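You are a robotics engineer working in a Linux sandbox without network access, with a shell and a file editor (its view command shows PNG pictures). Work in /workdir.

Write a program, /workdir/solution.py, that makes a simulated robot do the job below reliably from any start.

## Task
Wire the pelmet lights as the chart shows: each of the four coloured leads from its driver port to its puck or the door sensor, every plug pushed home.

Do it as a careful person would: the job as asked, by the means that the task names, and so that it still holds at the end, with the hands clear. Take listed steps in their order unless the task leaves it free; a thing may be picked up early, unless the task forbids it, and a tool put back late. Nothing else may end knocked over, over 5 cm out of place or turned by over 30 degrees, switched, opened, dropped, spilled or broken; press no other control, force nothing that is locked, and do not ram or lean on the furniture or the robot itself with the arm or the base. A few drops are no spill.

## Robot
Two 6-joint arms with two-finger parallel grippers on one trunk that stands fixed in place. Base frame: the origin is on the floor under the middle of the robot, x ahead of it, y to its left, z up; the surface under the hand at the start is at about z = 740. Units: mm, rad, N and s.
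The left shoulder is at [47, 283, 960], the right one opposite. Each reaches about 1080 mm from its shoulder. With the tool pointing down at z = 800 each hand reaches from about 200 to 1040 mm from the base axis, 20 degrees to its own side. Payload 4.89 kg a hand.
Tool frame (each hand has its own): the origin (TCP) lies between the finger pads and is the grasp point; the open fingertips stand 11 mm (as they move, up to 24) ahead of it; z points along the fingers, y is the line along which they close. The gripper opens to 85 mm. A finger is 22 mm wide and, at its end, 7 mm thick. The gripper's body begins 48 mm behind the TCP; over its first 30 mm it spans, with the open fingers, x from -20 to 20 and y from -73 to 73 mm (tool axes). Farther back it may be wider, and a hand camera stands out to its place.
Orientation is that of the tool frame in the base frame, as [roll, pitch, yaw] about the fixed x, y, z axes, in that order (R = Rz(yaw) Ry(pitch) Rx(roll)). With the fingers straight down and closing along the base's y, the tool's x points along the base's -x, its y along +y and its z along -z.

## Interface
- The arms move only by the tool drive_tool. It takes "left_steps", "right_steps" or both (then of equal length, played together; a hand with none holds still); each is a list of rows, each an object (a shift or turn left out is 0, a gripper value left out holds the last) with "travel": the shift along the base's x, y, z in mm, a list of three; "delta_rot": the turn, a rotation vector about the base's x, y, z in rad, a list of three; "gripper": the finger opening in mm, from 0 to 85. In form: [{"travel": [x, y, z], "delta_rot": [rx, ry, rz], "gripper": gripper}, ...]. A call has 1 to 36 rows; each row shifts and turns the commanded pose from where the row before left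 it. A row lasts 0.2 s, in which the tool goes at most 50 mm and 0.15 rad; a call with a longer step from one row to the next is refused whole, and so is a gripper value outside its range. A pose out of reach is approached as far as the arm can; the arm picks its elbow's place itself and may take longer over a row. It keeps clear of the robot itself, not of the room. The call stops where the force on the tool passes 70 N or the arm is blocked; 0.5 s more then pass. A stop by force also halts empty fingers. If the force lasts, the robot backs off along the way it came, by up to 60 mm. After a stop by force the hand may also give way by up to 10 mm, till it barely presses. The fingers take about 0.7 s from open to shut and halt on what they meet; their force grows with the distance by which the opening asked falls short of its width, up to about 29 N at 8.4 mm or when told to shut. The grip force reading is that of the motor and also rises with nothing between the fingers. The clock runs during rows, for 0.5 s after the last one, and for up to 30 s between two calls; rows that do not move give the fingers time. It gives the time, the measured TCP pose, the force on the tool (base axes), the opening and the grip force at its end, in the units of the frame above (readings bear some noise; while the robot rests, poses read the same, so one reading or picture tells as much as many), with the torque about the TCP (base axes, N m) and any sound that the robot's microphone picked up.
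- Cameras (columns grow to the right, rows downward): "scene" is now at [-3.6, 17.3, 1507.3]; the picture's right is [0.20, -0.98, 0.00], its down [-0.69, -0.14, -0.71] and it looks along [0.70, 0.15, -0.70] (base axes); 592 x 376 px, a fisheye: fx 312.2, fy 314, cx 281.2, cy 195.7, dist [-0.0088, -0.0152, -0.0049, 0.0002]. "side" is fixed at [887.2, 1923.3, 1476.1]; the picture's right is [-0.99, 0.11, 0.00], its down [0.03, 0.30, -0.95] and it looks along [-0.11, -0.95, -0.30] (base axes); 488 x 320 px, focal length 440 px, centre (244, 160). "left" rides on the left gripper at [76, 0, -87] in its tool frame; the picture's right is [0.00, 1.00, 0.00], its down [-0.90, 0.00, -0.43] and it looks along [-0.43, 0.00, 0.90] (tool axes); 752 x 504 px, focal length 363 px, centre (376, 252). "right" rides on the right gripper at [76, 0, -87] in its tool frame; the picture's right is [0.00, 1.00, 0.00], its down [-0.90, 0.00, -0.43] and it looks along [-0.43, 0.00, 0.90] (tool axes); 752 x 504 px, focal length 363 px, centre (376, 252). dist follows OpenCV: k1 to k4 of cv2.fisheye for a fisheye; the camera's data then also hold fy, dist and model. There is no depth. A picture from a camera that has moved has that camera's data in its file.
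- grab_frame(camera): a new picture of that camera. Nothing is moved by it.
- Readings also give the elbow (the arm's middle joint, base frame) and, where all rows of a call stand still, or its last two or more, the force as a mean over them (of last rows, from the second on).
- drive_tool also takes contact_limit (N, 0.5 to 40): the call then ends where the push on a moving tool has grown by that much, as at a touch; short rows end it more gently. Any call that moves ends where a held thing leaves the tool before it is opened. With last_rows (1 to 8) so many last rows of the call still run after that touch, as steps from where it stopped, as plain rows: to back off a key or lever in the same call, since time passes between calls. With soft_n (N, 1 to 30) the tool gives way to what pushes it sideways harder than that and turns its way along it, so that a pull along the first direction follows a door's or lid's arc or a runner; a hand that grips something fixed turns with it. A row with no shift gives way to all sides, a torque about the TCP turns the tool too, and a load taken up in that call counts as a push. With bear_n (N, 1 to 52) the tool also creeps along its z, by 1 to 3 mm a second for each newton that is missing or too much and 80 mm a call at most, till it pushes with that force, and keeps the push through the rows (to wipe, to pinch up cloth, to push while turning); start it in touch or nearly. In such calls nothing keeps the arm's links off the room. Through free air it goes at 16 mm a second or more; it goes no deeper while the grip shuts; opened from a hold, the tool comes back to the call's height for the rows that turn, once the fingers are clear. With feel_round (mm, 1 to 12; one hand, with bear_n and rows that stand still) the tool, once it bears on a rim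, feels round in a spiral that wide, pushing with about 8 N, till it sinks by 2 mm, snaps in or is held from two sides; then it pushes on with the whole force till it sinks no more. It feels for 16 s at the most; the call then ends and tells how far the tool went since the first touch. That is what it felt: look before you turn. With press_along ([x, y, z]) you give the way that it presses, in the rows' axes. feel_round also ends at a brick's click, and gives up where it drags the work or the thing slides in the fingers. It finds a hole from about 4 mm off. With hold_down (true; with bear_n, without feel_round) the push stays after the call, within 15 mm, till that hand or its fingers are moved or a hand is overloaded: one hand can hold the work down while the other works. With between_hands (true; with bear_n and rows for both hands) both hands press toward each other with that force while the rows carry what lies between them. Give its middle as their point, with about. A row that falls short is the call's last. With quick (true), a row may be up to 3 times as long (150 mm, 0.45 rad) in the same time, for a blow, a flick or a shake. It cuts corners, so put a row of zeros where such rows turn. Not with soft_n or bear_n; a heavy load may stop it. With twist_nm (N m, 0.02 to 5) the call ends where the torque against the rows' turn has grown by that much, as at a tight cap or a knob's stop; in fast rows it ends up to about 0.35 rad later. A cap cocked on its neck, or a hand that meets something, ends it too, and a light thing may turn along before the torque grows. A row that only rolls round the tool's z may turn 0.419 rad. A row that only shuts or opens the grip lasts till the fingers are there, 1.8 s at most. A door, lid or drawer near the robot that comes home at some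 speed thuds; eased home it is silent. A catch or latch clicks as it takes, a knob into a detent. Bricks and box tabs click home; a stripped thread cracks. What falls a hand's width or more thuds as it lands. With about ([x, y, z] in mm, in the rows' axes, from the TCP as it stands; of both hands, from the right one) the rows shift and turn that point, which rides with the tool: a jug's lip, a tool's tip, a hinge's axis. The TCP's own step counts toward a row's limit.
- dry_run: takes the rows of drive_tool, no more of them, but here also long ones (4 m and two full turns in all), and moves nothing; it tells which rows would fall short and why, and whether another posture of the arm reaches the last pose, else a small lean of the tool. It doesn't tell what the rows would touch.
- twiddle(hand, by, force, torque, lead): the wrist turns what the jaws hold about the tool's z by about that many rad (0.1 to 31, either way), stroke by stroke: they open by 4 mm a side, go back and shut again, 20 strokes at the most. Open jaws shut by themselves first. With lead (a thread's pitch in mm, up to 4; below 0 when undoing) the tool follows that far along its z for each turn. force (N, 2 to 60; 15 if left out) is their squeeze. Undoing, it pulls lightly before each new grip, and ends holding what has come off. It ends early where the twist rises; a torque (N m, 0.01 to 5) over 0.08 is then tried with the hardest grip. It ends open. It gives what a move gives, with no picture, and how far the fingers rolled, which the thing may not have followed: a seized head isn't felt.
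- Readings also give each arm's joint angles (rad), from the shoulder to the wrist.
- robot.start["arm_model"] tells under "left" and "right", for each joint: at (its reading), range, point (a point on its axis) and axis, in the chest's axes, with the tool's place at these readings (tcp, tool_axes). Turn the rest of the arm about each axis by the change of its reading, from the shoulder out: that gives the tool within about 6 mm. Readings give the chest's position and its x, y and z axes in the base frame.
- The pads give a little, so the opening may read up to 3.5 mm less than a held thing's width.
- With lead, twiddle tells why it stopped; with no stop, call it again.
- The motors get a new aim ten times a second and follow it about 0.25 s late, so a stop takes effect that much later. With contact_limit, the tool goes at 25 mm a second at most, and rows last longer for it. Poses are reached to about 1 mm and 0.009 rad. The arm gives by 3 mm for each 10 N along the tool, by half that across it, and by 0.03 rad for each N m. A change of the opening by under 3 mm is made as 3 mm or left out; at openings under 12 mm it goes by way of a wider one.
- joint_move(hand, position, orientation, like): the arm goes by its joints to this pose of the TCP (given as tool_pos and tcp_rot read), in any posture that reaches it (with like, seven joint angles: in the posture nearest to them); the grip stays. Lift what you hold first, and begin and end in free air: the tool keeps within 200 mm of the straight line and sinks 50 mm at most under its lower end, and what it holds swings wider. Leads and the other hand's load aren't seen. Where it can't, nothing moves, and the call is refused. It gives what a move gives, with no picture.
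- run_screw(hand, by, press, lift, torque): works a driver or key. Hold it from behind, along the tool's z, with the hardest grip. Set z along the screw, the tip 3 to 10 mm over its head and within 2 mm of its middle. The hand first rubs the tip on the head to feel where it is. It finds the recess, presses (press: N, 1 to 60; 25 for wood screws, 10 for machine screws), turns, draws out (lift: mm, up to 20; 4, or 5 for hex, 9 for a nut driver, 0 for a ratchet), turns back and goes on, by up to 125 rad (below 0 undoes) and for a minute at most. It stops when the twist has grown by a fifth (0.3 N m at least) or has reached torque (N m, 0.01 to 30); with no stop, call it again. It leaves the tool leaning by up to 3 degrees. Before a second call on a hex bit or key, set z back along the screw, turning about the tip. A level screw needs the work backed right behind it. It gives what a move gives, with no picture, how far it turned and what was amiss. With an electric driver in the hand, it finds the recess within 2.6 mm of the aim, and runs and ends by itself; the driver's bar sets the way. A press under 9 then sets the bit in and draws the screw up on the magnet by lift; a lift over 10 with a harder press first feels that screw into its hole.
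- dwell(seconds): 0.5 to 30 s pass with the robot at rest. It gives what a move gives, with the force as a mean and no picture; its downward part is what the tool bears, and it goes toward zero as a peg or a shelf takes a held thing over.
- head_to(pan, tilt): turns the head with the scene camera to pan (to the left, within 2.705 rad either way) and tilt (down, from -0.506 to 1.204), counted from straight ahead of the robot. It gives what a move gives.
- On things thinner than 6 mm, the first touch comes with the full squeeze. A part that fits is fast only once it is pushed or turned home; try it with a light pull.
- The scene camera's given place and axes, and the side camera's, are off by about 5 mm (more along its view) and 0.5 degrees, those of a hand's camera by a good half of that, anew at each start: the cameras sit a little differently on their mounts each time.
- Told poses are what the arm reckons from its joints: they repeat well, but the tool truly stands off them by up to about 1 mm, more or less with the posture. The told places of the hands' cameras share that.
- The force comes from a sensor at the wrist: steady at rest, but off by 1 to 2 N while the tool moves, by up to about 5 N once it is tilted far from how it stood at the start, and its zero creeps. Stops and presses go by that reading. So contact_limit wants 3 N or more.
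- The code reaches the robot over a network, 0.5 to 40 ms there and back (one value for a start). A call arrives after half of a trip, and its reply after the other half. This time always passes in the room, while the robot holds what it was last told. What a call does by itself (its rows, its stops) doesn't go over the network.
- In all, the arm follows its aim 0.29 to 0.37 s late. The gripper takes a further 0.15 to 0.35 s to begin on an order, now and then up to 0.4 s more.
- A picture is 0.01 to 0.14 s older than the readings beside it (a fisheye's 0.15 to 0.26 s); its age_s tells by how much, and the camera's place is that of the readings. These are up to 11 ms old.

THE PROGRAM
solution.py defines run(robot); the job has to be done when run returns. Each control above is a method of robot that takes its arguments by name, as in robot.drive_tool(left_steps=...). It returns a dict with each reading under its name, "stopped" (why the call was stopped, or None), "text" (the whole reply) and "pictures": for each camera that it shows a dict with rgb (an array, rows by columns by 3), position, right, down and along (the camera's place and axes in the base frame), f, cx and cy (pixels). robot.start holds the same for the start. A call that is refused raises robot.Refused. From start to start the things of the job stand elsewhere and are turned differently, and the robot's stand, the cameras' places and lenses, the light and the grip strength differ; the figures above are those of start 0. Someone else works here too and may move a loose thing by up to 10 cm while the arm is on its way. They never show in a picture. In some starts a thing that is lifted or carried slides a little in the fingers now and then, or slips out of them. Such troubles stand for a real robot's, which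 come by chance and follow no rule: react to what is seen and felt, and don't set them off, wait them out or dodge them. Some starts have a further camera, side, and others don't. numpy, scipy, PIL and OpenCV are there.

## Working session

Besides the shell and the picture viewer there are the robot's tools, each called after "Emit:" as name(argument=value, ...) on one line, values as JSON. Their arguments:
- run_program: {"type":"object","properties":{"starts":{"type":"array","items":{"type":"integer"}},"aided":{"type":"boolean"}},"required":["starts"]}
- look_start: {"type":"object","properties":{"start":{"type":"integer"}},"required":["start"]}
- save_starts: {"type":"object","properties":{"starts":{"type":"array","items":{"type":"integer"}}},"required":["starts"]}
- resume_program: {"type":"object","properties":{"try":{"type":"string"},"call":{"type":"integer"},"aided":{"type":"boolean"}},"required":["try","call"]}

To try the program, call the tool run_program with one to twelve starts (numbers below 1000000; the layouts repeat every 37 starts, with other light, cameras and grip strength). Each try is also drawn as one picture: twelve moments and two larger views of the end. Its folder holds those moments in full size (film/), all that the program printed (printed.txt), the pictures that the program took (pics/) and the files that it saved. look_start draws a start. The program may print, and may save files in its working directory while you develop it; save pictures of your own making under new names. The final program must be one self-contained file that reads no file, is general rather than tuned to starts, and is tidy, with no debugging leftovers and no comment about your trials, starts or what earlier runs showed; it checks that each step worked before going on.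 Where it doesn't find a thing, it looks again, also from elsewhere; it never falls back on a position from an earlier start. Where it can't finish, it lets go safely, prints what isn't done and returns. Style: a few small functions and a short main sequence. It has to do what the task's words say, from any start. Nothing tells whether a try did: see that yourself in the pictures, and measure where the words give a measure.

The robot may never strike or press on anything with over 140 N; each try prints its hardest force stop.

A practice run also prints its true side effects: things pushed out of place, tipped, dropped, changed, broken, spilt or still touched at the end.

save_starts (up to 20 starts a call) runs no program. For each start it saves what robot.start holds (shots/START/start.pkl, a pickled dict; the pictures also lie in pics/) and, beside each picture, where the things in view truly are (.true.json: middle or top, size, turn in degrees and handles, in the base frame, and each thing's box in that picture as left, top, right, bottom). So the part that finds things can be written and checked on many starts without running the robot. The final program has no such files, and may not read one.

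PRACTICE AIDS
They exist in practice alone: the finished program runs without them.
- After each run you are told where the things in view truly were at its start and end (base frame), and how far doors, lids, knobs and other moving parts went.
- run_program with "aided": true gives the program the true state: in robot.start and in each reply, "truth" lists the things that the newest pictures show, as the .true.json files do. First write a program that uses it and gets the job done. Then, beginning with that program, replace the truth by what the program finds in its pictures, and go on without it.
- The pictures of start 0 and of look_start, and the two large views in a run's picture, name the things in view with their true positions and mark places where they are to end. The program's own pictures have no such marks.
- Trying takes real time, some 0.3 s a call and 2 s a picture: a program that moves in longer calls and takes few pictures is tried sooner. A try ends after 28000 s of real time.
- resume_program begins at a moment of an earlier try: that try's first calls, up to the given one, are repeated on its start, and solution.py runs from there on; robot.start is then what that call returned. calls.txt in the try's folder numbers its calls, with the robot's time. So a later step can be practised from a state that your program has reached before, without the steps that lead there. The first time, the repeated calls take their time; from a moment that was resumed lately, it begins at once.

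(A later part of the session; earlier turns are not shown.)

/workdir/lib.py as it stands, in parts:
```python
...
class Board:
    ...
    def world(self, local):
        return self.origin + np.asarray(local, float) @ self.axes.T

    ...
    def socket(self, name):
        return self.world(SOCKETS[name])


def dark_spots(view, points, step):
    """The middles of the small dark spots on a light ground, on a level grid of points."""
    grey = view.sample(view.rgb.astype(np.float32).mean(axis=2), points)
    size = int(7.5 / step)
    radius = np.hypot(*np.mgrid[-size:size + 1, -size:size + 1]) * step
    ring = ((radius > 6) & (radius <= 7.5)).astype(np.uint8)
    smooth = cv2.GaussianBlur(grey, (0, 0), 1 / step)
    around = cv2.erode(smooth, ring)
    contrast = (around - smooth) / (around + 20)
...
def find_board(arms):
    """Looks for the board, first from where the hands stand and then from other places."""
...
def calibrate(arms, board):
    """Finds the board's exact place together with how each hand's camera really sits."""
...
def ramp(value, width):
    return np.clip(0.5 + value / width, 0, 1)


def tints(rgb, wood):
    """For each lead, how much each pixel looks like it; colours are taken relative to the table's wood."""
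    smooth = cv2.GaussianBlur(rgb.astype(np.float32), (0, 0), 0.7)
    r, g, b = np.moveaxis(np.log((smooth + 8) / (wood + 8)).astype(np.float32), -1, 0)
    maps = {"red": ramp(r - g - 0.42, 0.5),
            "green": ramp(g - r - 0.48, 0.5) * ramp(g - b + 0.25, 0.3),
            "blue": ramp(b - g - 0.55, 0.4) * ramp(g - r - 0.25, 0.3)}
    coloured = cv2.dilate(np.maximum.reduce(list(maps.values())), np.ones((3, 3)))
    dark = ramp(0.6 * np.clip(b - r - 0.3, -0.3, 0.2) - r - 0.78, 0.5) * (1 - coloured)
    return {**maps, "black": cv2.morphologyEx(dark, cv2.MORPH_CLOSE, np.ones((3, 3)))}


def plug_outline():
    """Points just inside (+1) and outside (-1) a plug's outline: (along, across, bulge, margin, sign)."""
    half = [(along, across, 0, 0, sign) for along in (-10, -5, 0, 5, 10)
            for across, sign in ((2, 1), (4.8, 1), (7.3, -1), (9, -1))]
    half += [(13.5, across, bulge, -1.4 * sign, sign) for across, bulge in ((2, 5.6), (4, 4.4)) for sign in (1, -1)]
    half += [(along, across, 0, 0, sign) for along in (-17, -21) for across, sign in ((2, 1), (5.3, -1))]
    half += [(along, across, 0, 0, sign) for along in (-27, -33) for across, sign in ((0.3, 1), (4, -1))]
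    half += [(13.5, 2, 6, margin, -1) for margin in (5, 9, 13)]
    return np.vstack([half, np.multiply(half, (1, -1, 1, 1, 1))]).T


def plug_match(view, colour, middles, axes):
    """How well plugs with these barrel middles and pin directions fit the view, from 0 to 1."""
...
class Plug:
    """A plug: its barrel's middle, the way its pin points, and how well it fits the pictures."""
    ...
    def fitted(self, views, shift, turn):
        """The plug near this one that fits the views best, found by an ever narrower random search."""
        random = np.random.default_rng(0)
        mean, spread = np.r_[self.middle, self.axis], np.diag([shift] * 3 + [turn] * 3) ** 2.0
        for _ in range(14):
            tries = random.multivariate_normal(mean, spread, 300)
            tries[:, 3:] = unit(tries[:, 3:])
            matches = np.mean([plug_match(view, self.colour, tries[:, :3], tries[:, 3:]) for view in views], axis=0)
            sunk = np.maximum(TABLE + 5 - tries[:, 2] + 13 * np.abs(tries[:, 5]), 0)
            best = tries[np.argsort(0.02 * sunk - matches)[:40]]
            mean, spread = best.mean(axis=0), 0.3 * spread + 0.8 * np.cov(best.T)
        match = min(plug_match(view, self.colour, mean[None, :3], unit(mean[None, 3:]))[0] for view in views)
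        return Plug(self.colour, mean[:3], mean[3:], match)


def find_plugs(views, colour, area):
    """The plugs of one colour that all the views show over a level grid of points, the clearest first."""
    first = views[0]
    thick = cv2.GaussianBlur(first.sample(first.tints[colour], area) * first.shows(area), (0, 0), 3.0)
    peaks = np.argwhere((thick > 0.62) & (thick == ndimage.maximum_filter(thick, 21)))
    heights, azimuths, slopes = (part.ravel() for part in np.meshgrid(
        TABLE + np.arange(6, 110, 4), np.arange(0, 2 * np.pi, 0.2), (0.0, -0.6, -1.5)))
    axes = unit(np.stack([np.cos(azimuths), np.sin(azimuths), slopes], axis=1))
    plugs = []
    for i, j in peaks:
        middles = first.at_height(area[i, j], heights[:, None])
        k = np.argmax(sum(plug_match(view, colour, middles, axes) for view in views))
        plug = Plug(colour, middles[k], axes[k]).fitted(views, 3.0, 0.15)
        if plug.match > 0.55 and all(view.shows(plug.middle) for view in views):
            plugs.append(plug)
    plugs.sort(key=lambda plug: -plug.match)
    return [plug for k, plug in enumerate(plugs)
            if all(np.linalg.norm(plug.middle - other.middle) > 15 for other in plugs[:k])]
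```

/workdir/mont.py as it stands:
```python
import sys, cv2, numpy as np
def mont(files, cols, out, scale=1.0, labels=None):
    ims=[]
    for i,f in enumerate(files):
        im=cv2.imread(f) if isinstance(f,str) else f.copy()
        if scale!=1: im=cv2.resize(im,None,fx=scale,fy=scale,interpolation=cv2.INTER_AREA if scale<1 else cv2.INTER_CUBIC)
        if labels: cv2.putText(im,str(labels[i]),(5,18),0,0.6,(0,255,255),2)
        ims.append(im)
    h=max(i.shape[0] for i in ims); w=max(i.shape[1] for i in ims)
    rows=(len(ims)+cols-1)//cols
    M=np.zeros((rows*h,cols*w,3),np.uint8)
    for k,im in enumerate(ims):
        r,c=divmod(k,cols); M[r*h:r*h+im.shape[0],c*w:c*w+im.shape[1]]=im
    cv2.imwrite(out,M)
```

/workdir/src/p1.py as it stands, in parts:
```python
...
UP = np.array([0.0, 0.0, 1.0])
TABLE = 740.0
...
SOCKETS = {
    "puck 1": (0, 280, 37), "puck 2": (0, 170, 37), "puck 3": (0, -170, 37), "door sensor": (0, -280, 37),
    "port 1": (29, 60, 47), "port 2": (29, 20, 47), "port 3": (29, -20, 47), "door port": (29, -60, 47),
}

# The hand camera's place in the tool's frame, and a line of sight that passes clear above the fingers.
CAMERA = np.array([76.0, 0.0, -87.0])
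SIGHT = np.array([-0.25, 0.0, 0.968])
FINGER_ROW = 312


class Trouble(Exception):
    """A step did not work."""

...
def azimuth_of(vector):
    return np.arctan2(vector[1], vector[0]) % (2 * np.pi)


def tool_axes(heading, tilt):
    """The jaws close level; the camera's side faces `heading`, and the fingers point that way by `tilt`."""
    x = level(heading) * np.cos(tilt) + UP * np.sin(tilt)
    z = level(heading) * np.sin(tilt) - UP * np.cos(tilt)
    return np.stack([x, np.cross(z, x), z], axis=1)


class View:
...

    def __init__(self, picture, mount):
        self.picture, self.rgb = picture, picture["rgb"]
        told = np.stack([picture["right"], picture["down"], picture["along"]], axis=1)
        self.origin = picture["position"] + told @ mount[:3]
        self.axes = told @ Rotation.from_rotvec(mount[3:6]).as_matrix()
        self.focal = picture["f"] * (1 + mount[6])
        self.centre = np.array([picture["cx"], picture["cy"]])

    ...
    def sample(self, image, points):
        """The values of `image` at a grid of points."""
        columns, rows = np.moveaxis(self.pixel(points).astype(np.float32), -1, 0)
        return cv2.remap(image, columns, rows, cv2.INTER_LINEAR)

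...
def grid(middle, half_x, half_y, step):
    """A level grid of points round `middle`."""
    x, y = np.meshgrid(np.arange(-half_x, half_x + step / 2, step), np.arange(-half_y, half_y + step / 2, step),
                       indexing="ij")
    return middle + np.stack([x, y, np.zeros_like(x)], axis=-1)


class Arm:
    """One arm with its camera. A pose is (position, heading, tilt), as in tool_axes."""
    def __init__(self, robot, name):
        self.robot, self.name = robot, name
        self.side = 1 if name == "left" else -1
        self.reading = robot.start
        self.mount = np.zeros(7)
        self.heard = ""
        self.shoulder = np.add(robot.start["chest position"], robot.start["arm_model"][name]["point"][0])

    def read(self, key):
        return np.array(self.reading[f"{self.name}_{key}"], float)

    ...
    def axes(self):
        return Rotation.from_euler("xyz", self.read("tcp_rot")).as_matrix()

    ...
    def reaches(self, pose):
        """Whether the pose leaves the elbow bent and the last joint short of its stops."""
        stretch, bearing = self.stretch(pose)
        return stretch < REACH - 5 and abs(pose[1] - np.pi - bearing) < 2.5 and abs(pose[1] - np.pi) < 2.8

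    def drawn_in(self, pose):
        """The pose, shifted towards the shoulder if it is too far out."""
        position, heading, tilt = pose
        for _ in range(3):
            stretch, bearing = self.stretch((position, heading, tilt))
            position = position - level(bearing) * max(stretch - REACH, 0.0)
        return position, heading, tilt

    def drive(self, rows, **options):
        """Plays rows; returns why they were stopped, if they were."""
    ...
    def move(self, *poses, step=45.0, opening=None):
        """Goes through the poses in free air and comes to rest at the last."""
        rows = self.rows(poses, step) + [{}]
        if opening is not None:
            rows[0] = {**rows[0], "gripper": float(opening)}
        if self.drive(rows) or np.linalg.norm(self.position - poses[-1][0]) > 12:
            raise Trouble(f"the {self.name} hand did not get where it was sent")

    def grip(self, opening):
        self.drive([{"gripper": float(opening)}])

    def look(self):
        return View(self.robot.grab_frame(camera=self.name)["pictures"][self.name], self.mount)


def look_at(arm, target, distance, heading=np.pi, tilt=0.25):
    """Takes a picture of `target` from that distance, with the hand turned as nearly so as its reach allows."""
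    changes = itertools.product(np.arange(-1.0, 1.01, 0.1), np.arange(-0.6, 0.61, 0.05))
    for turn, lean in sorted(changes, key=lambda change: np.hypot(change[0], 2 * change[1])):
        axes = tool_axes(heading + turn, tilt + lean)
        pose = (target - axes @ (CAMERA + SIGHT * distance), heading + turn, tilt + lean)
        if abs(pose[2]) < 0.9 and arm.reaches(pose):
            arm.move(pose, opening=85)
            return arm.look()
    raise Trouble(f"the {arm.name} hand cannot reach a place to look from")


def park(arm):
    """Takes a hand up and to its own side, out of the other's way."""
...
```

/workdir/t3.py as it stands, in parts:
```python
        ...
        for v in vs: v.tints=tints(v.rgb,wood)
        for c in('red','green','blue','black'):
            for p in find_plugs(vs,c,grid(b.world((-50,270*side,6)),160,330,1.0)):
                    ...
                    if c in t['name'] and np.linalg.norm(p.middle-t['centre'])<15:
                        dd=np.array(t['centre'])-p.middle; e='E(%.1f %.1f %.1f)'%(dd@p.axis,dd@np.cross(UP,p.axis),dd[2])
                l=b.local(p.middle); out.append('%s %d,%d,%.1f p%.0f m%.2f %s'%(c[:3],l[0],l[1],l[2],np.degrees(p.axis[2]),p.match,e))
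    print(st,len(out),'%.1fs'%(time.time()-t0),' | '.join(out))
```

View /workdir/viz/a.png

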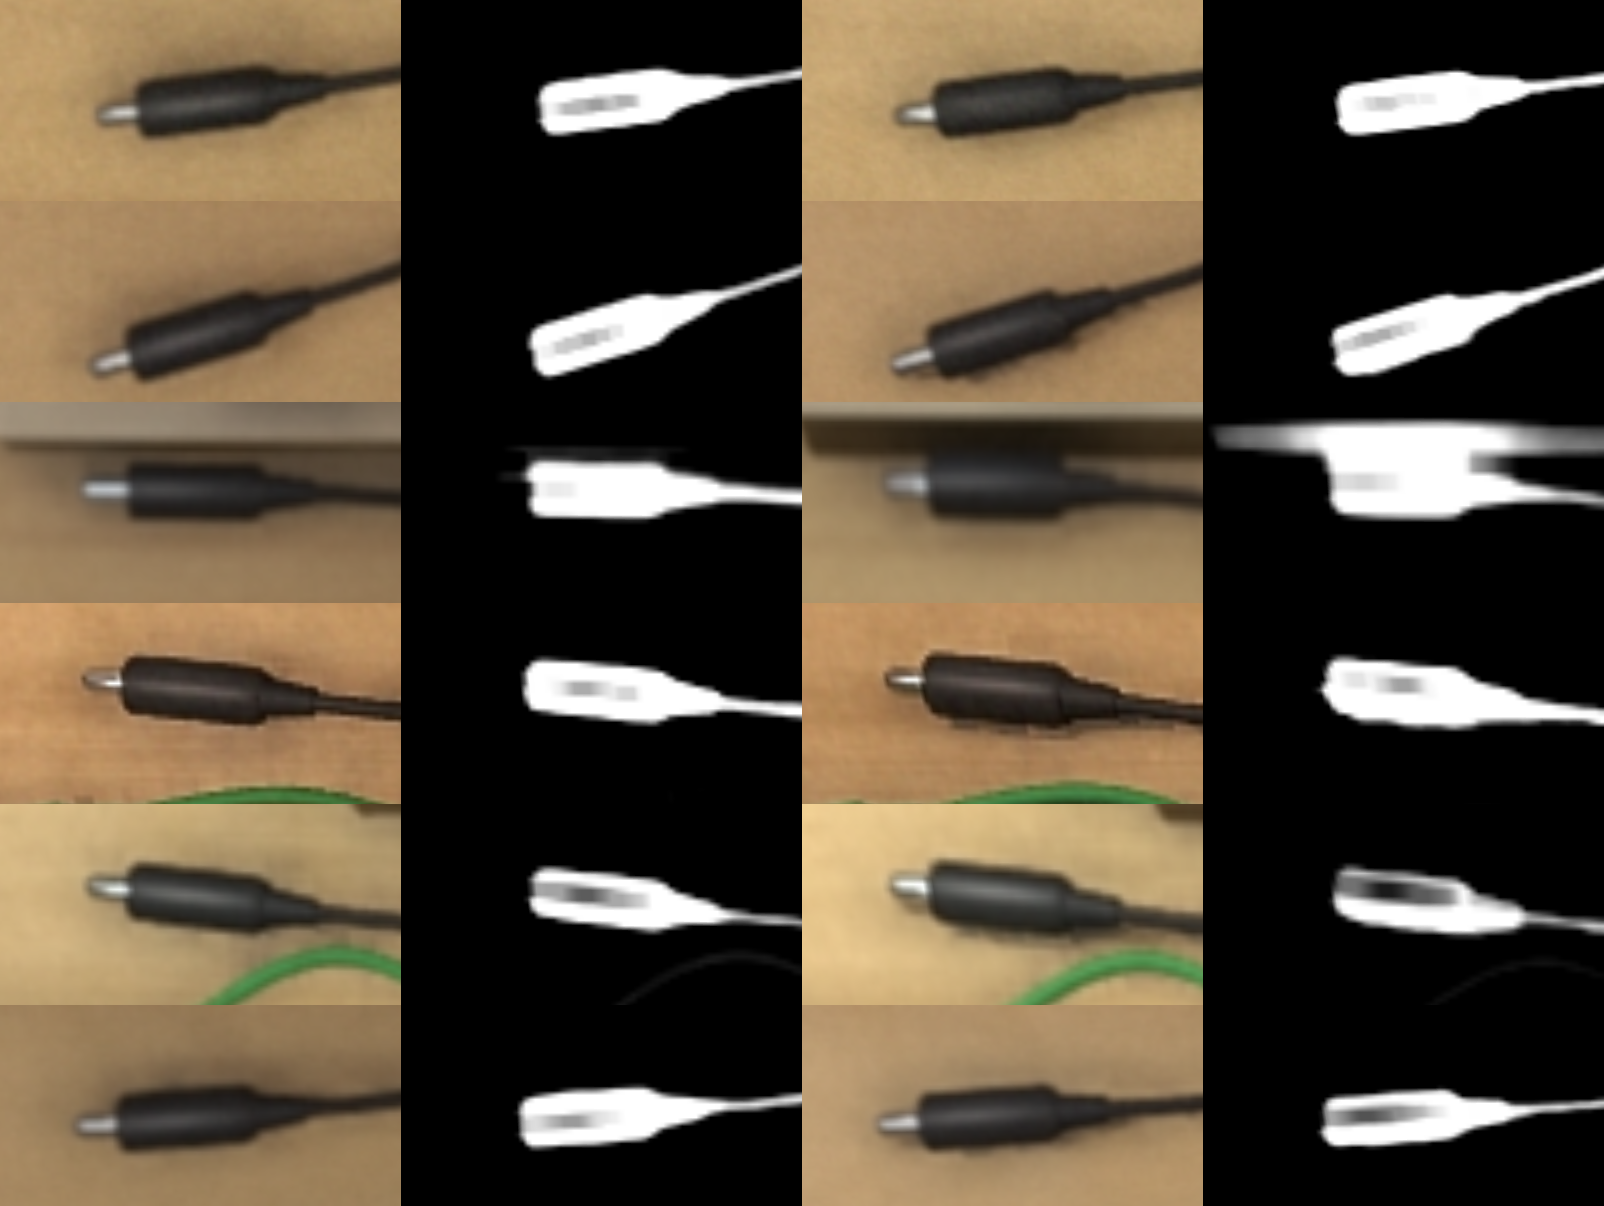

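```bash
cd /workdir && python3 - <<'EOF'
s=open('src/p3.py').read()
s=s.replace('''ramp(0.6 * np.clip(b - r - 0.3, -0.3, 0.2) - r - 0.78, 0.5)''','''ramp(2 * np.minimum(b - r - 0.3, 0.17) - np.maximum(r, -1.0) - 0.66, 0.5)''')
s=s.replace('''cv2.MORPH_CLOSE, np.ones((3, 3))''','''cv2.MORPH_CLOSE, np.ones((5, 5))''')
s=s.replace('''            sunk = np.maximum(TABLE + 5 - tries[:, 2] + 13 * np.abs(tries[:, 5]), 0)
            best = tries[np.argsort(0.02 * sunk - matches)[:40]]
''','''            best = tries[np.argsort(0.1 * np.abs(tries[:, 5]) - matches)[:40]]
''')
s=s.replace('''        k = np.argmax(sum(plug_match(view, colour, middles, axes) for view in views))
        plug = Plug(colour, middles[k], axes[k]).fitted(views, 3.0, 0.15)
''','''        matches = sum(plug_match(view, colour, middles, axes) for view in views)
        starts = {np.argmax(matches), np.argmax(matches * (slopes == 0))}
        plug = max((Plug(colour, middles[k], axes[k]).fitted(views, 3.0, 0.15) for k in starts),
                   key=lambda plug: plug.match)
''')
s=s.replace("thick > 0.62","thick > 0.58")
open('src/p3.py','w').write(s)
EOF
cat src/p1.py src/p2.py src/p3.py > lib.py
sed -i "s/e='E(%.1f %.1f %.1f)'%(dd@p.axis,dd@np.cross(UP,p.axis),dd\[2\])/e=''/" t3.py; sed -i "s/' | '.join(out)/'|'.join(out)/" t3.py; python3 t3.py
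```

```text
0 10 2.2s gre -61,55,5.7 p-1 m0.86 |gre -79,385,6.3 p-0 m0.84 |bla -131,31,3.2 p-10 m0.80 |bla -175,362,2.9 p-5 m0.73 |red -78,-118,6.8 p0 m0.97 |red 39,-424,7.7 p0 m0.95 |gre -61,60,8.4 p13 m0.86 |blu -129,-100,7.1 p-0 m0.93 |blu -162,-426,6.6 p-0 m0.92 |bla -131,35,7.6 p5 m0.80 
62 11 3.6s red -74,-62,6.1 p1 m0.97 |gre -41,343,5.9 p-0 m0.94 |gre -89,17,5.5 p-1 m0.94 |bla -42,59,2.8 p-10 m0.79 |bla -163,368,1.8 p-4 m0.78 |red -73,-58,6.4 p-0 m0.99 |red -73,-393,7.0 p0 m0.98 |gre -89,23,5.4 p6 m0.90 |blu -38,-158,6.8 p0 m0.95 |blu -89,-485,5.9 p-0 m0.94 |bla -43,65,6.7 p3 m0.81 
38 10 3.9s gre -51,102,5.5 p-0 m0.89 |gre -86,432,5.3 p-1 m0.83 |blu -136,-22,7.5 p11 m0.88 |bla -71,14,3.1 p-12 m0.78 |bla -170,334,3.5 p-2 m0.72 |red -56,-420,6.8 p0 m0.98 |red -53,-87,5.6 p0 m0.98 |blu -137,-21,5.9 p0 m0.97 |blu -32,-337,6.2 p0 m0.63 |bla -73,18,4.5 p6 m0.81 
39 13 6.6s red -64,-31,6.1 p4 m0.88 |gre -68,50,5.4 p-2 m0.86 |gre -45,381,5.2 p-0 m0.81 |blu -30,5,8.1 p6 m0.85 |bla -161,282,5.9 p0 m0.76 |bla -163,-45,2.2 p-49 m0.74 |red -120,-356,6.1 p-0 m0.99 |red -63,-29,5.6 p0 m0.99 |gre -68,52,6.5 p5 m0.87 |blu -29,5,6.8 p-0 m0.97 |blu -47,-324,6.8 p1 m0.93 |bla -162,-49,6.6 p2 m0.78 |bla 42,-268,38.1 p10 m0.61 
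40 9 3.8s gre -73,105,5.3 p-1 m0.85 |gre -96,437,5.7 p-0 m0.83 |bla -32,-32,5.9 p-4 m0.83 |bla -29,302,7.8 p5 m0.79 |red -37,-445,5.3 p0 m0.96 |red -44,-113,5.3 p0 m0.95 |blu -155,-67,5.4 p-1 m0.95 |blu -111,-397,5.3 p0 m0.92 |bla -32,-31,6.5 p3 m0.88 
43 9 4.0s gre -37,107,4.3 p-0 m0.95 |gre -90,436,5.2 p-0 m0.95 |bla -109,67,1.6 p-8 m0.77 |bla -59,399,2.4 p-1 m0.77 |red -117,-89,6.6 p0 m0.95 |red -71,-417,6.1 p0 m0.93 |blu -43,-103,5.6 p-0 m0.78 |blu -26,-435,4.0 p-3 m0.76 |bla -109,68,5.3 p-31 m0.72 
49 10 3.7s red -47,-37,6.5 p2 m0.94 |gre -57,108,4.6 p-0 m0.91 |gre -75,440,5.4 p-0 m0.89 |bla -108,39,2.7 p-17 m0.81 |bla -39,371,-1.8 p-15 m0.76 |red -35,-368,6.8 p0 m0.98 |red -46,-36,6.3 p-0 m0.97 |blu -162,-142,7.2 p0 m0.95 |blu -59,-457,7.2 p-2 m0.92 |bla -109,37,12.7 p17 m0.75 
50 11 6.0s red -37,-64,6.1 p2 m0.94 |gre -72,53,6.1 p-0 m0.91 |gre -84,382,6.1 p-0 m0.91 |bla -104,137,4.7 p-2 m0.83 |bla -146,461,5.1 p-1 m0.78 |red -70,-394,6.2 p0 m0.98 |red -35,-63,5.4 p0 m0.97 |gre -71,55,5.9 p8 m0.83 |blu -114,-456,6.5 p-0 m0.90 |blu -36,-134,5.5 p-0 m0.55 |bla 43,-268,38.3 p10 m0.59 
53 13 5.0s red -53,-36,4.8 p4 m0.90 |gre -97,16,3.9 p-2 m0.85 |gre -61,348,3.6 p0 m0.85 |bla -138,6,2.2 p-7 m0.79 |bla -161,341,3.5 p-0 m0.76 |red -79,-366,5.3 p0 m0.98 |red -53,-33,4.4 p0 m0.98 |gre -97,20,5.3 p5 m0.86 |blu -93,-142,4.3 p-0 m0.92 |blu -67,-474,4.8 p0 m0.91 |bla -139,9,5.9 p5 m0.83 |bla 43,-268,36.5 p10 m0.60 |bla 42,-289,39.3 p10 m0.60 
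54 11 7.0s gre -151,314,7.0 p0 m0.98 |gre -172,-16,6.9 p-0 m0.97 |bla -172,421,4.6 p-1 m0.78 |bla -120,93,5.1 p-1 m0.78 |bla 30,164,21.0 p-46 m0.62 |red -163,-409,7.3 p-0 m0.99 |red -80,-89,6.3 p0 m0.97 |gre -173,-16,7.7 p8 m0.90 |blu -95,-160,6.4 p-0 m0.90 |blu -19,-483,6.5 p-0 m0.88 |bla 41,-268,37.7 p10 m0.61 
61 11 6.0s gre -33,92,5.9 p0 m0.95 |gre -35,424,6.2 p0 m0.92 |blu -133,-58,5.3 p-49 m0.68 |bla -121,16,4.3 p-5 m0.81 |bla -126,350,4.2 p-0 m0.78 |red -117,-414,6.3 p-0 m1.00 |red -83,-91,6.6 p-0 m0.98 |blu -132,-59,6.4 p-0 m0.97 |blu -27,-371,6.6 p0 m0.94 |bla -123,20,3.0 p-0 m0.81 |bla 42,-267,38.1 p8 m0.56 
66 10 3.7s gre -95,66,4.7 p-0 m0.96 |gre -64,398,5.9 p0 m0.95 |blu -155,-7,5.4 p4 m0.92 |bla -85,144,3.5 p-0 m0.81 |bla -59,480,1.5 p-3 m0.75 |red -47,-132,5.1 p0 m0.95 |red 8,-460,5.3 p-0 m0.94 |gre -97,68,4.4 p-48 m0.63 |blu -156,-5,5.3 p-2 m0.90 |blu -133,-336,5.1 p1 m0.88 
70 12 4.5s red -128,27,7.1 p1 m0.97 |gre -63,362,6.6 p0 m0.93 |gre -44,30,6.3 p-2 m0.92 |blu -107,-47,8.2 p16 m0.83 |bla -139,368,6.4 p-0 m0.81 |bla -94,38,4.1 p-7 m0.79 |red -107,-304,7.7 p-0 m0.99 |red -128,25,7.9 p-0 m0.97 |gre -45,32,8.3 p12 m0.88 |blu -121,-378,6.9 p-0 m0.95 |blu -106,-46,8.0 p-20 m0.86 |bla -95,40,6.2 p3 m0.77 
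72 12 6.5s red -67,-45,5.2 p1 m0.95 |gre -31,90,7.1 p0 m0.95 |gre -95,415,6.3 p0 m0.95 |bla -93,34,0.5 p-16 m0.77 |bla -26,366,1.5 p-6 m0.75 |red -68,-376,5.8 p0 m0.96 |red -67,-44,5.2 p-0 m0.94 |blu -115,-121,4.9 p-1 m0.85 |blu -105,-454,4.3 p-0 m0.83 |bla -95,36,9.9 p15 m0.75 |bla 42,-268,37.7 p10 m0.59 |bla 42,-289,40.3 p5 m0.55 
```

```bash
cd /workdir && python3 - <<'EOF'
s=open('src/p3.py').read()
a=s.index('    dark = ramp('); b=s.index('def plug_outline')
s=s[:a]+'''    dark = ramp(0.8 * np.minimum(b - r - 0.3, 0.2) - np.maximum(r, -1.15) - 0.75, 0.5)
    sheen = ramp(b - r - 0.36, 0.12) * ramp(-r - 0.3, 0.3) * cv2.morphologyEx(dark, cv2.MORPH_CLOSE, np.ones((11, 11)))
    return {**maps, "black": np.maximum(dark, sheen) * (1 - coloured)}


'''+s[b:]
open('src/p3.py','w').write(s)
EOF
cat src/p1.py src/p2.py src/p3.py > lib.py
sed -i "s/for c in('red','green','blue','black')/for c in sys.argv[1:]/" t3.py; python3 t3.py black
```

```text
0 3 1.1s bla -131,34,5.6 p-1 m0.93 |bla -175,361,5.6 p0 m0.86 |bla -131,35,6.3 p2 m0.88 
62 3 1.8s bla -164,367,4.3 p-0 m0.93 |bla -43,60,5.4 p-6 m0.91 |bla -43,65,5.4 p1 m0.88 
38 3 2.3s bla -72,17,4.9 p-2 m0.86 |bla -170,333,5.2 p-0 m0.85 |bla -73,19,5.0 p4 m0.92 
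39 3 4.6s bla -161,282,5.5 p-0 m0.89 |bla -162,-48,6.9 p0 m0.94 |bla 43,-268,38.0 p11 m0.63 
40 3 2.2s bla -32,-31,5.9 p-0 m0.71 |bla -30,301,8.4 p5 m0.69 |bla -32,-30,5.2 p3 m0.72 
43 3 2.5s bla -109,69,4.2 p-0 m0.96 |bla -59,398,3.6 p0 m0.92 |bla -109,67,6.6 p-32 m0.76 
49 3 2.1s bla -109,43,5.8 p-3 m0.87 |bla -40,368,4.0 p-0 m0.69 |bla -108,43,6.2 p6 m0.90 
50 3 4.4s bla -104,138,5.6 p-0 m0.97 |bla -146,461,5.5 p-1 m0.86 |bla 43,-269,37.9 p10 m0.62 
53 4 3.8s bla -138,9,4.6 p-1 m0.93 |bla -161,341,4.0 p0 m0.84 |bla -138,10,4.0 p2 m0.93 |bla 43,-268,38.0 p11 m0.61 
54 3 4.2s bla -120,93,5.8 p-0 m0.96 |bla -172,421,5.9 p0 m0.94 |bla 42,-268,37.8 p9 m0.61 
61 4 4.7s bla -126,349,5.6 p1 m0.96 |bla -122,17,5.7 p-0 m0.96 |bla -123,18,5.7 p0 m0.93 |bla 43,-268,38.7 p7 m0.61 
66 2 1.2s bla -85,145,4.1 p0 m0.91 |bla -60,478,4.4 p0 m0.89 
70 3 2.8s bla -94,40,6.3 p-1 m0.95 |bla -139,368,6.9 p1 m0.94 |bla -94,39,6.1 p1 m0.92 
72 5 4.6s bla -93,39,4.6 p-1 m0.95 |bla -27,365,3.9 p2 m0.90 |bla -94,38,6.6 p14 m0.80 |bla 43,-289,37.4 p14 m0.61 |bla 43,-268,37.3 p13 m0.60 
```

```bash
cd /workdir && python3 - <<'EOF'
s=open('src/p1.py').read()
s=s.replace('''        self.mount = np.zeros(7)
''','''        self.mount, self.wood = np.zeros(7), None
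''')
s=s.replace('''    def __init__(self, picture, mount):
        self.picture, self.rgb = picture, picture["rgb"]
''','''    def __init__(self, picture, mount, wood=None):
        self.picture, self.rgb = picture, picture["rgb"]
        self.tints = None if wood is None else tints(self.rgb, wood)
''')
s=s.replace('''["pictures"][self.name], self.mount)''','''["pictures"][self.name], self.mount, self.wood)''')
s=s.replace('''def look_at(arm, target, distance, heading=np.pi, tilt=0.25):''','''def look_at(arm, target, distance, heading=np.pi, tilt=0.25):''')
open('src/p1.py','w').write(s)
s=open('src/p2.py').read()
s=s.replace('''        return self.world(SOCKETS[name])
''','''        return self.world(SOCKETS[name])

    def clearance(self, points):
        """How far points lie above the table, the board with its fittings and plugs, and the chart."""
        u, v, z = np.moveaxis(self.local(points), -1, 0)
        ground = np.clip((u - 112) * 2.7, 0, 275)
        plugs = [(x - 7, x + 7, y - 7, y + 7, top + 45) for x, y, top in map(SOCKETS.get, self.filled)]
        for near, far, right, left, top in FITTINGS + plugs:
            ground = np.maximum(ground, top * ((u > near - 2) & (u < far + 2) & (v > right - 2) & (v < left + 2)))
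        return z - ground
''')
open('src/p2.py','w').write(s)
s=open('src/p1.py').read()
s=s.replace('''"door port": (29, -60, 47),
}
''','''"door port": (29, -60, 47),
}
# The board and what stands on it, as boxes: near, far, right, left, top.
FITTINGS = [(-22, 107, -340, 340, 18), (2, 82, -370, 370, 15), (12, 67, -83, 83, 47)]
FITTINGS += [(near, far, y - half, y + half, 37) for y in (280, 170, -170, -280)
             for near, far, half in ((-14, 28, 16), (24, 93, 35))]

# The chart: each lead's left and right socket.
WIRING = {"green": ("puck 2", "port 2"), "red": ("door port", "door sensor"),
          "blue": ("puck 1", "port 1"), "black": ("port 3", "puck 3")}
''')
open('src/p1.py','w').write(s)
EOF
cat > src/p4.py <<'EOF'
LEAN = np.pi / 4
HOLD = np.array([-3.2, 0.0, 24.9])
BARREL = 13.5
PIN = {"red": 14.5, "green": 9.5, "blue": 9.5, "black": 9.5}


def learn_wood(arm, board):
    view = look_at(arm, board.world((-70, 270 * arm.side, 0)), 370, np.pi + board.yaw)
    table = grid(board.world((-110, 270 * arm.side, 0)), 70, 200, 4)
    arm.wood = np.median(view.sample(view.rgb, table), axis=(0, 1))


def stereo(arm, board, target, distance):
    return [look_at(arm, target, distance, np.pi + board.yaw, tilt) for tilt in (-0.1, 0.25)][::-1]


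def loose(board, plug):
    """Whether a plug is neither one that stands in a socket nor the black door sensor."""
    u, v, z = board.local(plug.middle)
    sensor = plug.colour == "black" and 22 < u < 82 and abs(v + 280) < 22
    return not sensor and u < 105 and all(np.linalg.norm(plug.middle - board.socket(name) - BARREL * UP) > 12
                                          for name in board.filled)


def survey(arms, board, colour):
    plugs = []
    for arm in arms:
        middle = board.world((-60, 250 * arm.side, 6))
        views = stereo(arm, board, middle, 370)
        for plug in find_plugs(views, colour, grid(middle, 170, 330, 1.0)):
            if loose(board, plug) and board.local(plug.middle)[1] * arm.side > -10:
                plugs.append(plug)
        park(arm)
    return plugs


def grasp_pose(plug):
    heading, tilt = azimuth_of(plug.axis), LEAN + np.arcsin(plug.axis[2])
    return plug.middle - tool_axes(heading, tilt) @ HOLD, heading, tilt


def hand_points(pose, opening):
    """Points on the outside of the nearly shut hand."""
    z = np.arange(23.5, -240, -4.0)
    beyond = np.interp(-z, (-24, -5, 13, 26, 45, 66, 85, 150, 170), (7.5, 10, 16, 32, 45, 57, 35, 35, 55))
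    half = np.interp(-z, (-5, 26, 45, 66, 85, 150, 170), (11, 14, 20, 20, 38, 38, 60))
    local = [np.stack([x * half, side * (opening / 2 + y * beyond), z], axis=1)
             for x in (-1, 0, 1) for side in (-1, 1) for y in (0, 0.5, 1)]
    return pose[0] + np.vstack(local) @ tool_axes(*pose[1:]).T


def raised(pose, height):
    return pose[0] + height * UP, pose[1], pose[2]


def lower(arm, depth, limit, step=1.0):
    return arm.drive([{"travel": [0.0, 0.0, -step]}] * int(np.ceil(depth / step)), contact_limit=limit)


def pick(arm, board, plug):
    views = stereo(arm, board, plug.middle, 280)
    plug = plug.fitted(views, 3.0, 0.1)
    log('close', plug)
    if plug.middle[2] < TABLE + 9:
        plug = Plug(plug.colour, np.r_[plug.middle[:2], TABLE + 6], plug.axis * (1, 1, 0), plug.match)
    pose = grasp_pose(plug)
    log('clear', board.clearance(hand_points(pose, 24)).min(), arm.reaches(pose))
    arm.move(arm.drawn_in(raised(pose, 150)), raised(pose, 40), opening=24)
    snap(arm, 'hover')
    arm.move(raised(pose, 3))
    if plug.middle[2] < TABLE + 9:
        lower(arm, 8, 3)
        log('touch', arm.position - pose[0], arm.read('ft_force'))
        arm.drive([{"travel": [0, 0, 1.0]}])
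    else:
        arm.move(pose)
    snap(arm, 'down')
    arm.grip(0)
    log('grip', arm.read('opening'), arm.position - pose[0], arm.read('ft_force'))
    if not 9 < arm.read("opening") < 14.5:
        raise Trouble("the plug was not gripped")
    return Plug(plug.colour, HOLD, np.array([1.0, 0, 1.0]))


def over_socket(board, held, place, gap):
    heading, tilt = np.pi + board.yaw, -np.arctan2(held.axis[0], held.axis[2])
    return place + gap * UP - tool_axes(heading, tilt) @ (held.middle + BARREL * held.axis), heading, tilt


def observe(arm, other, board, held):
    middle = arm.position + arm.axes @ held.middle
    view = look_at(other, middle, 320, np.pi + board.yaw + 1.2 * arm.side, -0.55)
    own = arm.look()
    keep('held', [view, own], arm, held)
    park(other)
    return held


def push(arm, board, held, name):
    pin = PIN[held.colour]
    for shift in (0, 2.5, -2.5, 5, -5):
        pose = over_socket(board, held, board.socket(name) + board.axes[:, 0] * shift, 0)
        arm.move(raised(pose, pin + 4))
        arm.heard = ""
        f0 = arm.read('ft_force')
        lower(arm, pin + 6, 5)
        gap = arm.position[2] - pose[0][2]
        log('contact', shift, gap, arm.read('ft_force') - f0, arm.heard)
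        if gap < pin - 3:
            break
    else:
        raise Trouble("the hole was not found")
    for _ in range(14):
        if 'snap' in arm.heard:
            break
        arm.drive([{"travel": [0, 0, -1.5]}])
        gap = arm.position[2] - pose[0][2]
        log('  push %.1f' % gap, arm.read('ft_force') - f0, arm.heard)
        if gap < -4: break
    snap(arm, 'pushed')
    arm.grip(24)
    position, heading, tilt = arm.pose
    back = position - 45 * arm.axes[:, 2]
    arm.move((back, heading, tilt), (back + board.axes @ (-60, 0, 60), heading, tilt))
    board.filled.add(name)

EOF
cat > src/dbg.py <<'EOF'

import pickle, time, sys, os
np.set_printoptions(precision=1,suppress=True,linewidth=200)
DBG={'n':0,'board':None,'robot':None}
def fmt(x):
    if isinstance(x,Plug):
        l=DBG['board'].local(x.middle) if x.middle[2]>500 else x.middle
        return '%s(%.1f,%.1f,%.1f az%.0f p%.0f m%.2f)'%(x.colour,*l,np.degrees(azimuth_of(x.axis)),np.degrees(np.arcsin(x.axis[2])),x.match)
    if isinstance(x,list): return '['+' '.join(map(fmt,x))+']'
    if isinstance(x,float): return '%.2f'%x
    return str(x).strip()
def log(*a): print(*map(fmt,a))
def snap(arm,tag,cams=None):
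    DBG['n']+=1
    for c in cams or (arm.name,):
        cv2.imwrite('s%03d_%s_%s.jpg'%(DBG['n'],tag,c),arm.robot.grab_frame(camera=c)['pictures'][c]['rgb'][...,::-1])
def keep(tag,views,arm,extra=None):
    DBG['n']+=1
    pickle.dump({'pics':[v.picture for v in views],'mounts':[a.mount for a in DBG['arms']],'woods':[a.wood for a in DBG['arms']],'arm':arm.name,'position':arm.position,'axes':arm.axes,'board':np.r_[DBG['board'].origin,DBG['board'].yaw],'extra':extra.__dict__ if hasattr(extra,'__dict__') else extra},open('k%03d_%s.pkl'%(DBG['n'],tag),'wb'))
    for i,v in enumerate(views): cv2.imwrite('s%03d_%s_%d.jpg'%(DBG['n'],tag,i),v.rgb[...,::-1])
_move=Arm.move
def _dmove(self,*poses,**k):
    p0=self.pose
    try: return _move(self,*poses,**k)
    except Trouble:
        print('MOVE FAILED',self.name,'from',np.hstack(p0),'via',[np.hstack(p) for p in poses],[self.reaches(p) for p in poses],'at',np.hstack(self.pose),self.read('joint angles'),self.read('ft_force'),self.reading['stopped'],[l for l in self.reading['text'].split('\n') if l.split(':')[0] not in self.reading]); raise
Arm.move=_dmove
EOF
cat > src/exp2.py <<'EOF'
def run(robot):
    arms=[Arm(robot,'left'),Arm(robot,'right')]; DBG['arms']=arms
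    board=find_board(arms)
    for a in arms: park(a)
    board=calibrate(arms,board); DBG['board']=board
    for a in arms: learn_wood(a,board)
    for colour,names in WIRING.items():
      for k in range(2):
        plugs=survey(arms,board,colour); log(colour,k,plugs)
        opts=[]
        for p in plugs:
            q=Plug(colour,np.r_[p.middle[:2],max(p.middle[2],TABLE+6)],p.axis*(1,1,p.middle[2]>TABLE+9))
            name=names[0 if p.axis[1]>0 else 1]
            if name in board.filled: name=[n for n in names if n not in board.filled][0]
            v=SOCKETS[name][1]; y=board.local(p.middle)[1]
            arm=arms[0 if (v if abs(v)>100 else y)>0 else 1]
            pose=grasp_pose(q)
            if board.clearance(hand_points(pose,24)).min()>-1.5 and arm.reaches(pose): opts.append((abs(v)<100,name,arm,p))
        if not opts: log('no grasp'); break
        _,name,arm,p=min(opts,key=lambda o:o[0]); other=arms[arm is arms[0]]
        log('do',name,arm.name,p)
        try:
            held=pick(arm,board,p)
            pos,h,t=arm.pose; v=SOCKETS[name][1]
            way=[(pos+70*UP,h,t)]
            if k==0:
                s=np.sign(p.axis[1])
                way+=[(board.world((-125,v+30*s,90)),np.pi-s*np.pi/2,0.3)]
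            arm.move(*way,step=30); snap(arm,'lane',['scene'])
            arm.move(over_socket(board,held,board.world((-80,v,47)),45),step=25); snap(arm,'front',['scene'])
            observe(arm,other,board,held)
            arm.move(over_socket(board,held,board.socket(name),PIN[colour]+10),step=20)
            push(arm,board,held,name)
            park(arm); snap(arm,'done',['scene'])
        except Trouble as e:
            log('TROUBLE',e); arm.grip(24); park(arm); park(other); break
    print('time',arms[0].reading['time'])
EOF
cat src/p1.py src/p2.py src/p3.py src/p4.py > lib.py; cat lib.py src/dbg.py src/exp2.py > solution.py
```

```text
(no output)
```

Emit:
run_program(starts=[0])

```text
start 0: the program ran to its end; ended at 409 s after 275 calls; force stops 0; side effects: none; picture: runs/013_start0/film.png
truly, at the start (base frame, mm): blue lighting lead middle [680.0, -327.0, 743.0]; blue lead plug middle [693.0, -161.0, 746.0], turned -6.0 degrees; blue lead plug middle [658.0, -491.0, 746.0], turned 174.0 degrees; green lighting lead middle [757.0, 164.0, 743.0]; green lead plug middle [762.0, -3.0, 746.0], turned -177.0 degrees; green lead plug middle [744.0, 329.0, 746.0], turned 3.0 degrees; black lighting lead middle [674.0, 140.0, 743.0]; black lead plug middle [692.0, -25.0, 746.0], turned -172.0 degrees; black lead plug middle [647.0, 304.0, 746.0], turned 8.0 degrees; red lighting lead middle [788.0, -342.0, 743.0]; red lead plug middle [743.0, -178.0, 746.0], turned 21.0 degrees; red lead plug middle [864.0, -492.0, 746.0], turned -159.0 degrees
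truly, at the end (base frame, mm): blue lighting lead middle [774.0, -141.0, 744.0]; blue lead plug middle [790.0, 26.0, 746.0], turned 172.0 degrees; green lighting lead middle [842.0, 13.0, 817.0]; green lead plug middle [788.0, -116.0, 750.0], turned 177.0 degrees; green lead plug middle [824.0, 110.0, 790.0], turned 1.0 degrees; black lighting lead middle [808.0, -130.0, 797.0]; black lead plug middle [721.0, -10.0, 746.0], turned 40.0 degrees; red lighting lead middle [883.0, -223.0, 800.0]; red lead plug middle [938.0, -71.0, 751.0], turned -25.0 degrees; red lead plug middle [824.0, -340.0, 789.0], turned 179.0 degrees
.1] [ 0.3 -0.8 -0.4]
grip 12.5 [-0.3  0.  -0.1] [ 0.4 -0.9 -1.2]
contact 0 6.49 [0.2 0.1 0. ] 
push 6.6 [0.8 0.6 2.4] 
push 6.6 [-0.4  0.8  5.6] 
push 5.9 [0.1 0.7 5.9] 
push 5.4 [-0.5  0.9  8.3] 
push 4.8 [-1.   1.3  9.9] 
push 4.3 [-1.4  1.3 11.8] 
push 3.7 [-1.   1.5 13.4] 
push 0.1 [-0.6  1.   9.8] snap
green 1 [green(-34.3,-57.0,12.2 az246 p-12 m0.96)]
no grasp
red 0 [red(-80.4,-120.7,7.6 az110 p0 m0.97) red(39.6,-430.1,6.8 az292 p-0 m0.95)]
do door sensor right red(39.6,-430.1,6.8 az292 p-0 m0.95)
close red(41.4,-430.2,5.6 az292 p0 m1.00)
clear 2.20 True
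touch [ 0.1  0.3 -1.3] [0.  2.  3.1]
grip 12.5 [ 0.2  0.2 -0.3] [0.2 2.4 2.4]
contact 0 11.49 [0.6 0.2 1.3] 
push 11.6 [2.8 1.1 3. ] 
push 9.1 [2.  1.6 3.3] 
push 8.6 [0.8 1.9 4.3] 
push 8.2 [0.9 0.3 4.8] 
push 6.4 [0.3 2.5 4.8] 
push 5.5 [-0.8  3.2  6.3] 
push 5.1 [-0.4  0.8  7.2] 
push 4.5 [-1.3  2.3  9. ] 
push 4.0 [-1.1  2.  11.7] 
push 3.5 [-0.4  0.6 13.7] 
push 3.0 [-0.2  2.2 16.2] 
push 1.0 [ 0.3  0.3 14.4] 
push -0.0 [ 2.2  0.9 16.1] snap
red 1 [red(-60.8,-9.4,11.8 az119 p-5 m0.94) red(-60.4,-11.7,10.1 az119 p-16 m0.95)]
do door port right red(-60.8,-9.4,11.8 az119 p-5 m0.94)
close red(-61.1,-10.3,10.9 az122 p-5 m0.98)
clear 4.52 True
grip 12.7 [-0.2  0.   0.1] [ 2.  -2.9  0.3]
contact 0 14.09 [-0.1 -0.8  0.7] 
contact 2.50 13.89 [0.5 0.7 1.8] 
contact -2.50 14.09 [-0.2  0.4  1.2] 
contact 5 14.39 [0.  0.1 1.9] 
contact -5 12.49 [0.6 0.6 0.6] 
TROUBLE the hole was not found
blue 0 [blue(-165.6,-430.5,8.9 az264 p-0 m0.95) blue(-131.0,-102.2,8.1 az84 p0 m0.95)]
do port 1 right blue(-165.6,-430.5,8.9 az264 p-0 m0.95)
close blue(-164.7,-432.0,7.1 az264 p0 m0.99)
clear 2.20 True
touch [-0.2  0.1 -1.1] [-0.4  1.1  1.8]
grip 12.5 [-0.3  0.2 -0.1] [-0.3  1.7  1.8]
contact 0 6.89 [ 1.2 -0.3 -0.3] 
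contact 2.50 7.79 [-0.3 -0.8  1.3] 
contact -2.50 8.29 [0.3 1.3 2.2] 
contact 5 8.49 [ 1.3 -0.2  1.2] 
contact -5 8.49 [0.  0.  1.1] 
TROUBLE the hole was not found
black 0 [black(-132.9,35.2,4.7 az277 p-0 m0.97) black(-178.0,364.8,4.7 az97 p-0 m0.91)]
do puck 3 right black(-132.9,35.2,4.7 az277 p-0 m0.97)
close black(-132.9,34.1,5.2 az278 p0 m0.97)
clear 2.20 True
touch [ 0.2 -0.5 -1.3] [-0.4  1.6  3. ]
grip 12.5 [ 0.3 -0.5 -0.4] [-1.  2.  2.]
contact 0 3.79 [-0.3 -0.3  0.2] 
push 3.9 [ 0.5 -0.1  1.7] 
push 3.8 [-1.  -0.6  5.7] 
push 3.4 [-1.  -0.8  7. ] 
push 2.7 [-1.2 -0.3  8.7] 
push 0.7 [-0.6 -0.5  8.9] 
push -0.9 [-0.7 -0.4  8.8] snap
black 1 [black(-103.3,50.3,7.6 az130 p3 m0.89)]
no grasp
time 395.8
```

```bash
cd /workdir; head -20 runs/013_start0/printed.txt; python3 -c "
from mont import mont
import glob,cv2
f=sorted(glob.glob('runs/013_start0/s*scene.jpg'))
mont([cv2.imread(x)[40:290,150:530] for x in f],4,'viz/a.png',1.25,[x[16:] for x in f])
f=sorted(glob.glob('runs/013_start0/s*held*.jpg'))
mont(f,4,'viz/b.png',0.62,[x[16:] for x in f])
"
```

```text
green 0 [green(-63.1,58.9,7.5 az273 p-1 m0.86) green(-80.5,388.3,8.0 az92 p-0 m0.83)]
do puck 2 left green(-80.5,388.3,8.0 az92 p-0 m0.83)
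close green(-80.4,388.9,6.6 az92 p0 m0.97)
clear 2.20 True
touch [-0.3  0.  -1.1] [ 0.3 -0.8 -0.4]
grip 12.5 [-0.3  0.  -0.1] [ 0.4 -0.9 -1.2]
contact 0 6.49 [0.2 0.1 0. ] 
push 6.6 [0.8 0.6 2.4] 
push 6.6 [-0.4  0.8  5.6] 
push 5.9 [0.1 0.7 5.9] 
push 5.4 [-0.5  0.9  8.3] 
push 4.8 [-1.   1.3  9.9] 
push 4.3 [-1.4  1.3 11.8] 
push 3.7 [-1.   1.5 13.4] 
push 0.1 [-0.6  1.   9.8] snap
green 1 [green(-34.3,-57.0,12.2 az246 p-12 m0.96)]
no grasp
red 0 [red(-80.4,-120.7,7.6 az110 p0 m0.97) red(39.6,-430.1,6.8 az292 p-0 m0.95)]
do door sensor right red(39.6,-430.1,6.8 az292 p-0 m0.95)
close red(41.4,-430.2,5.6 az292 p0 m1.00)
```

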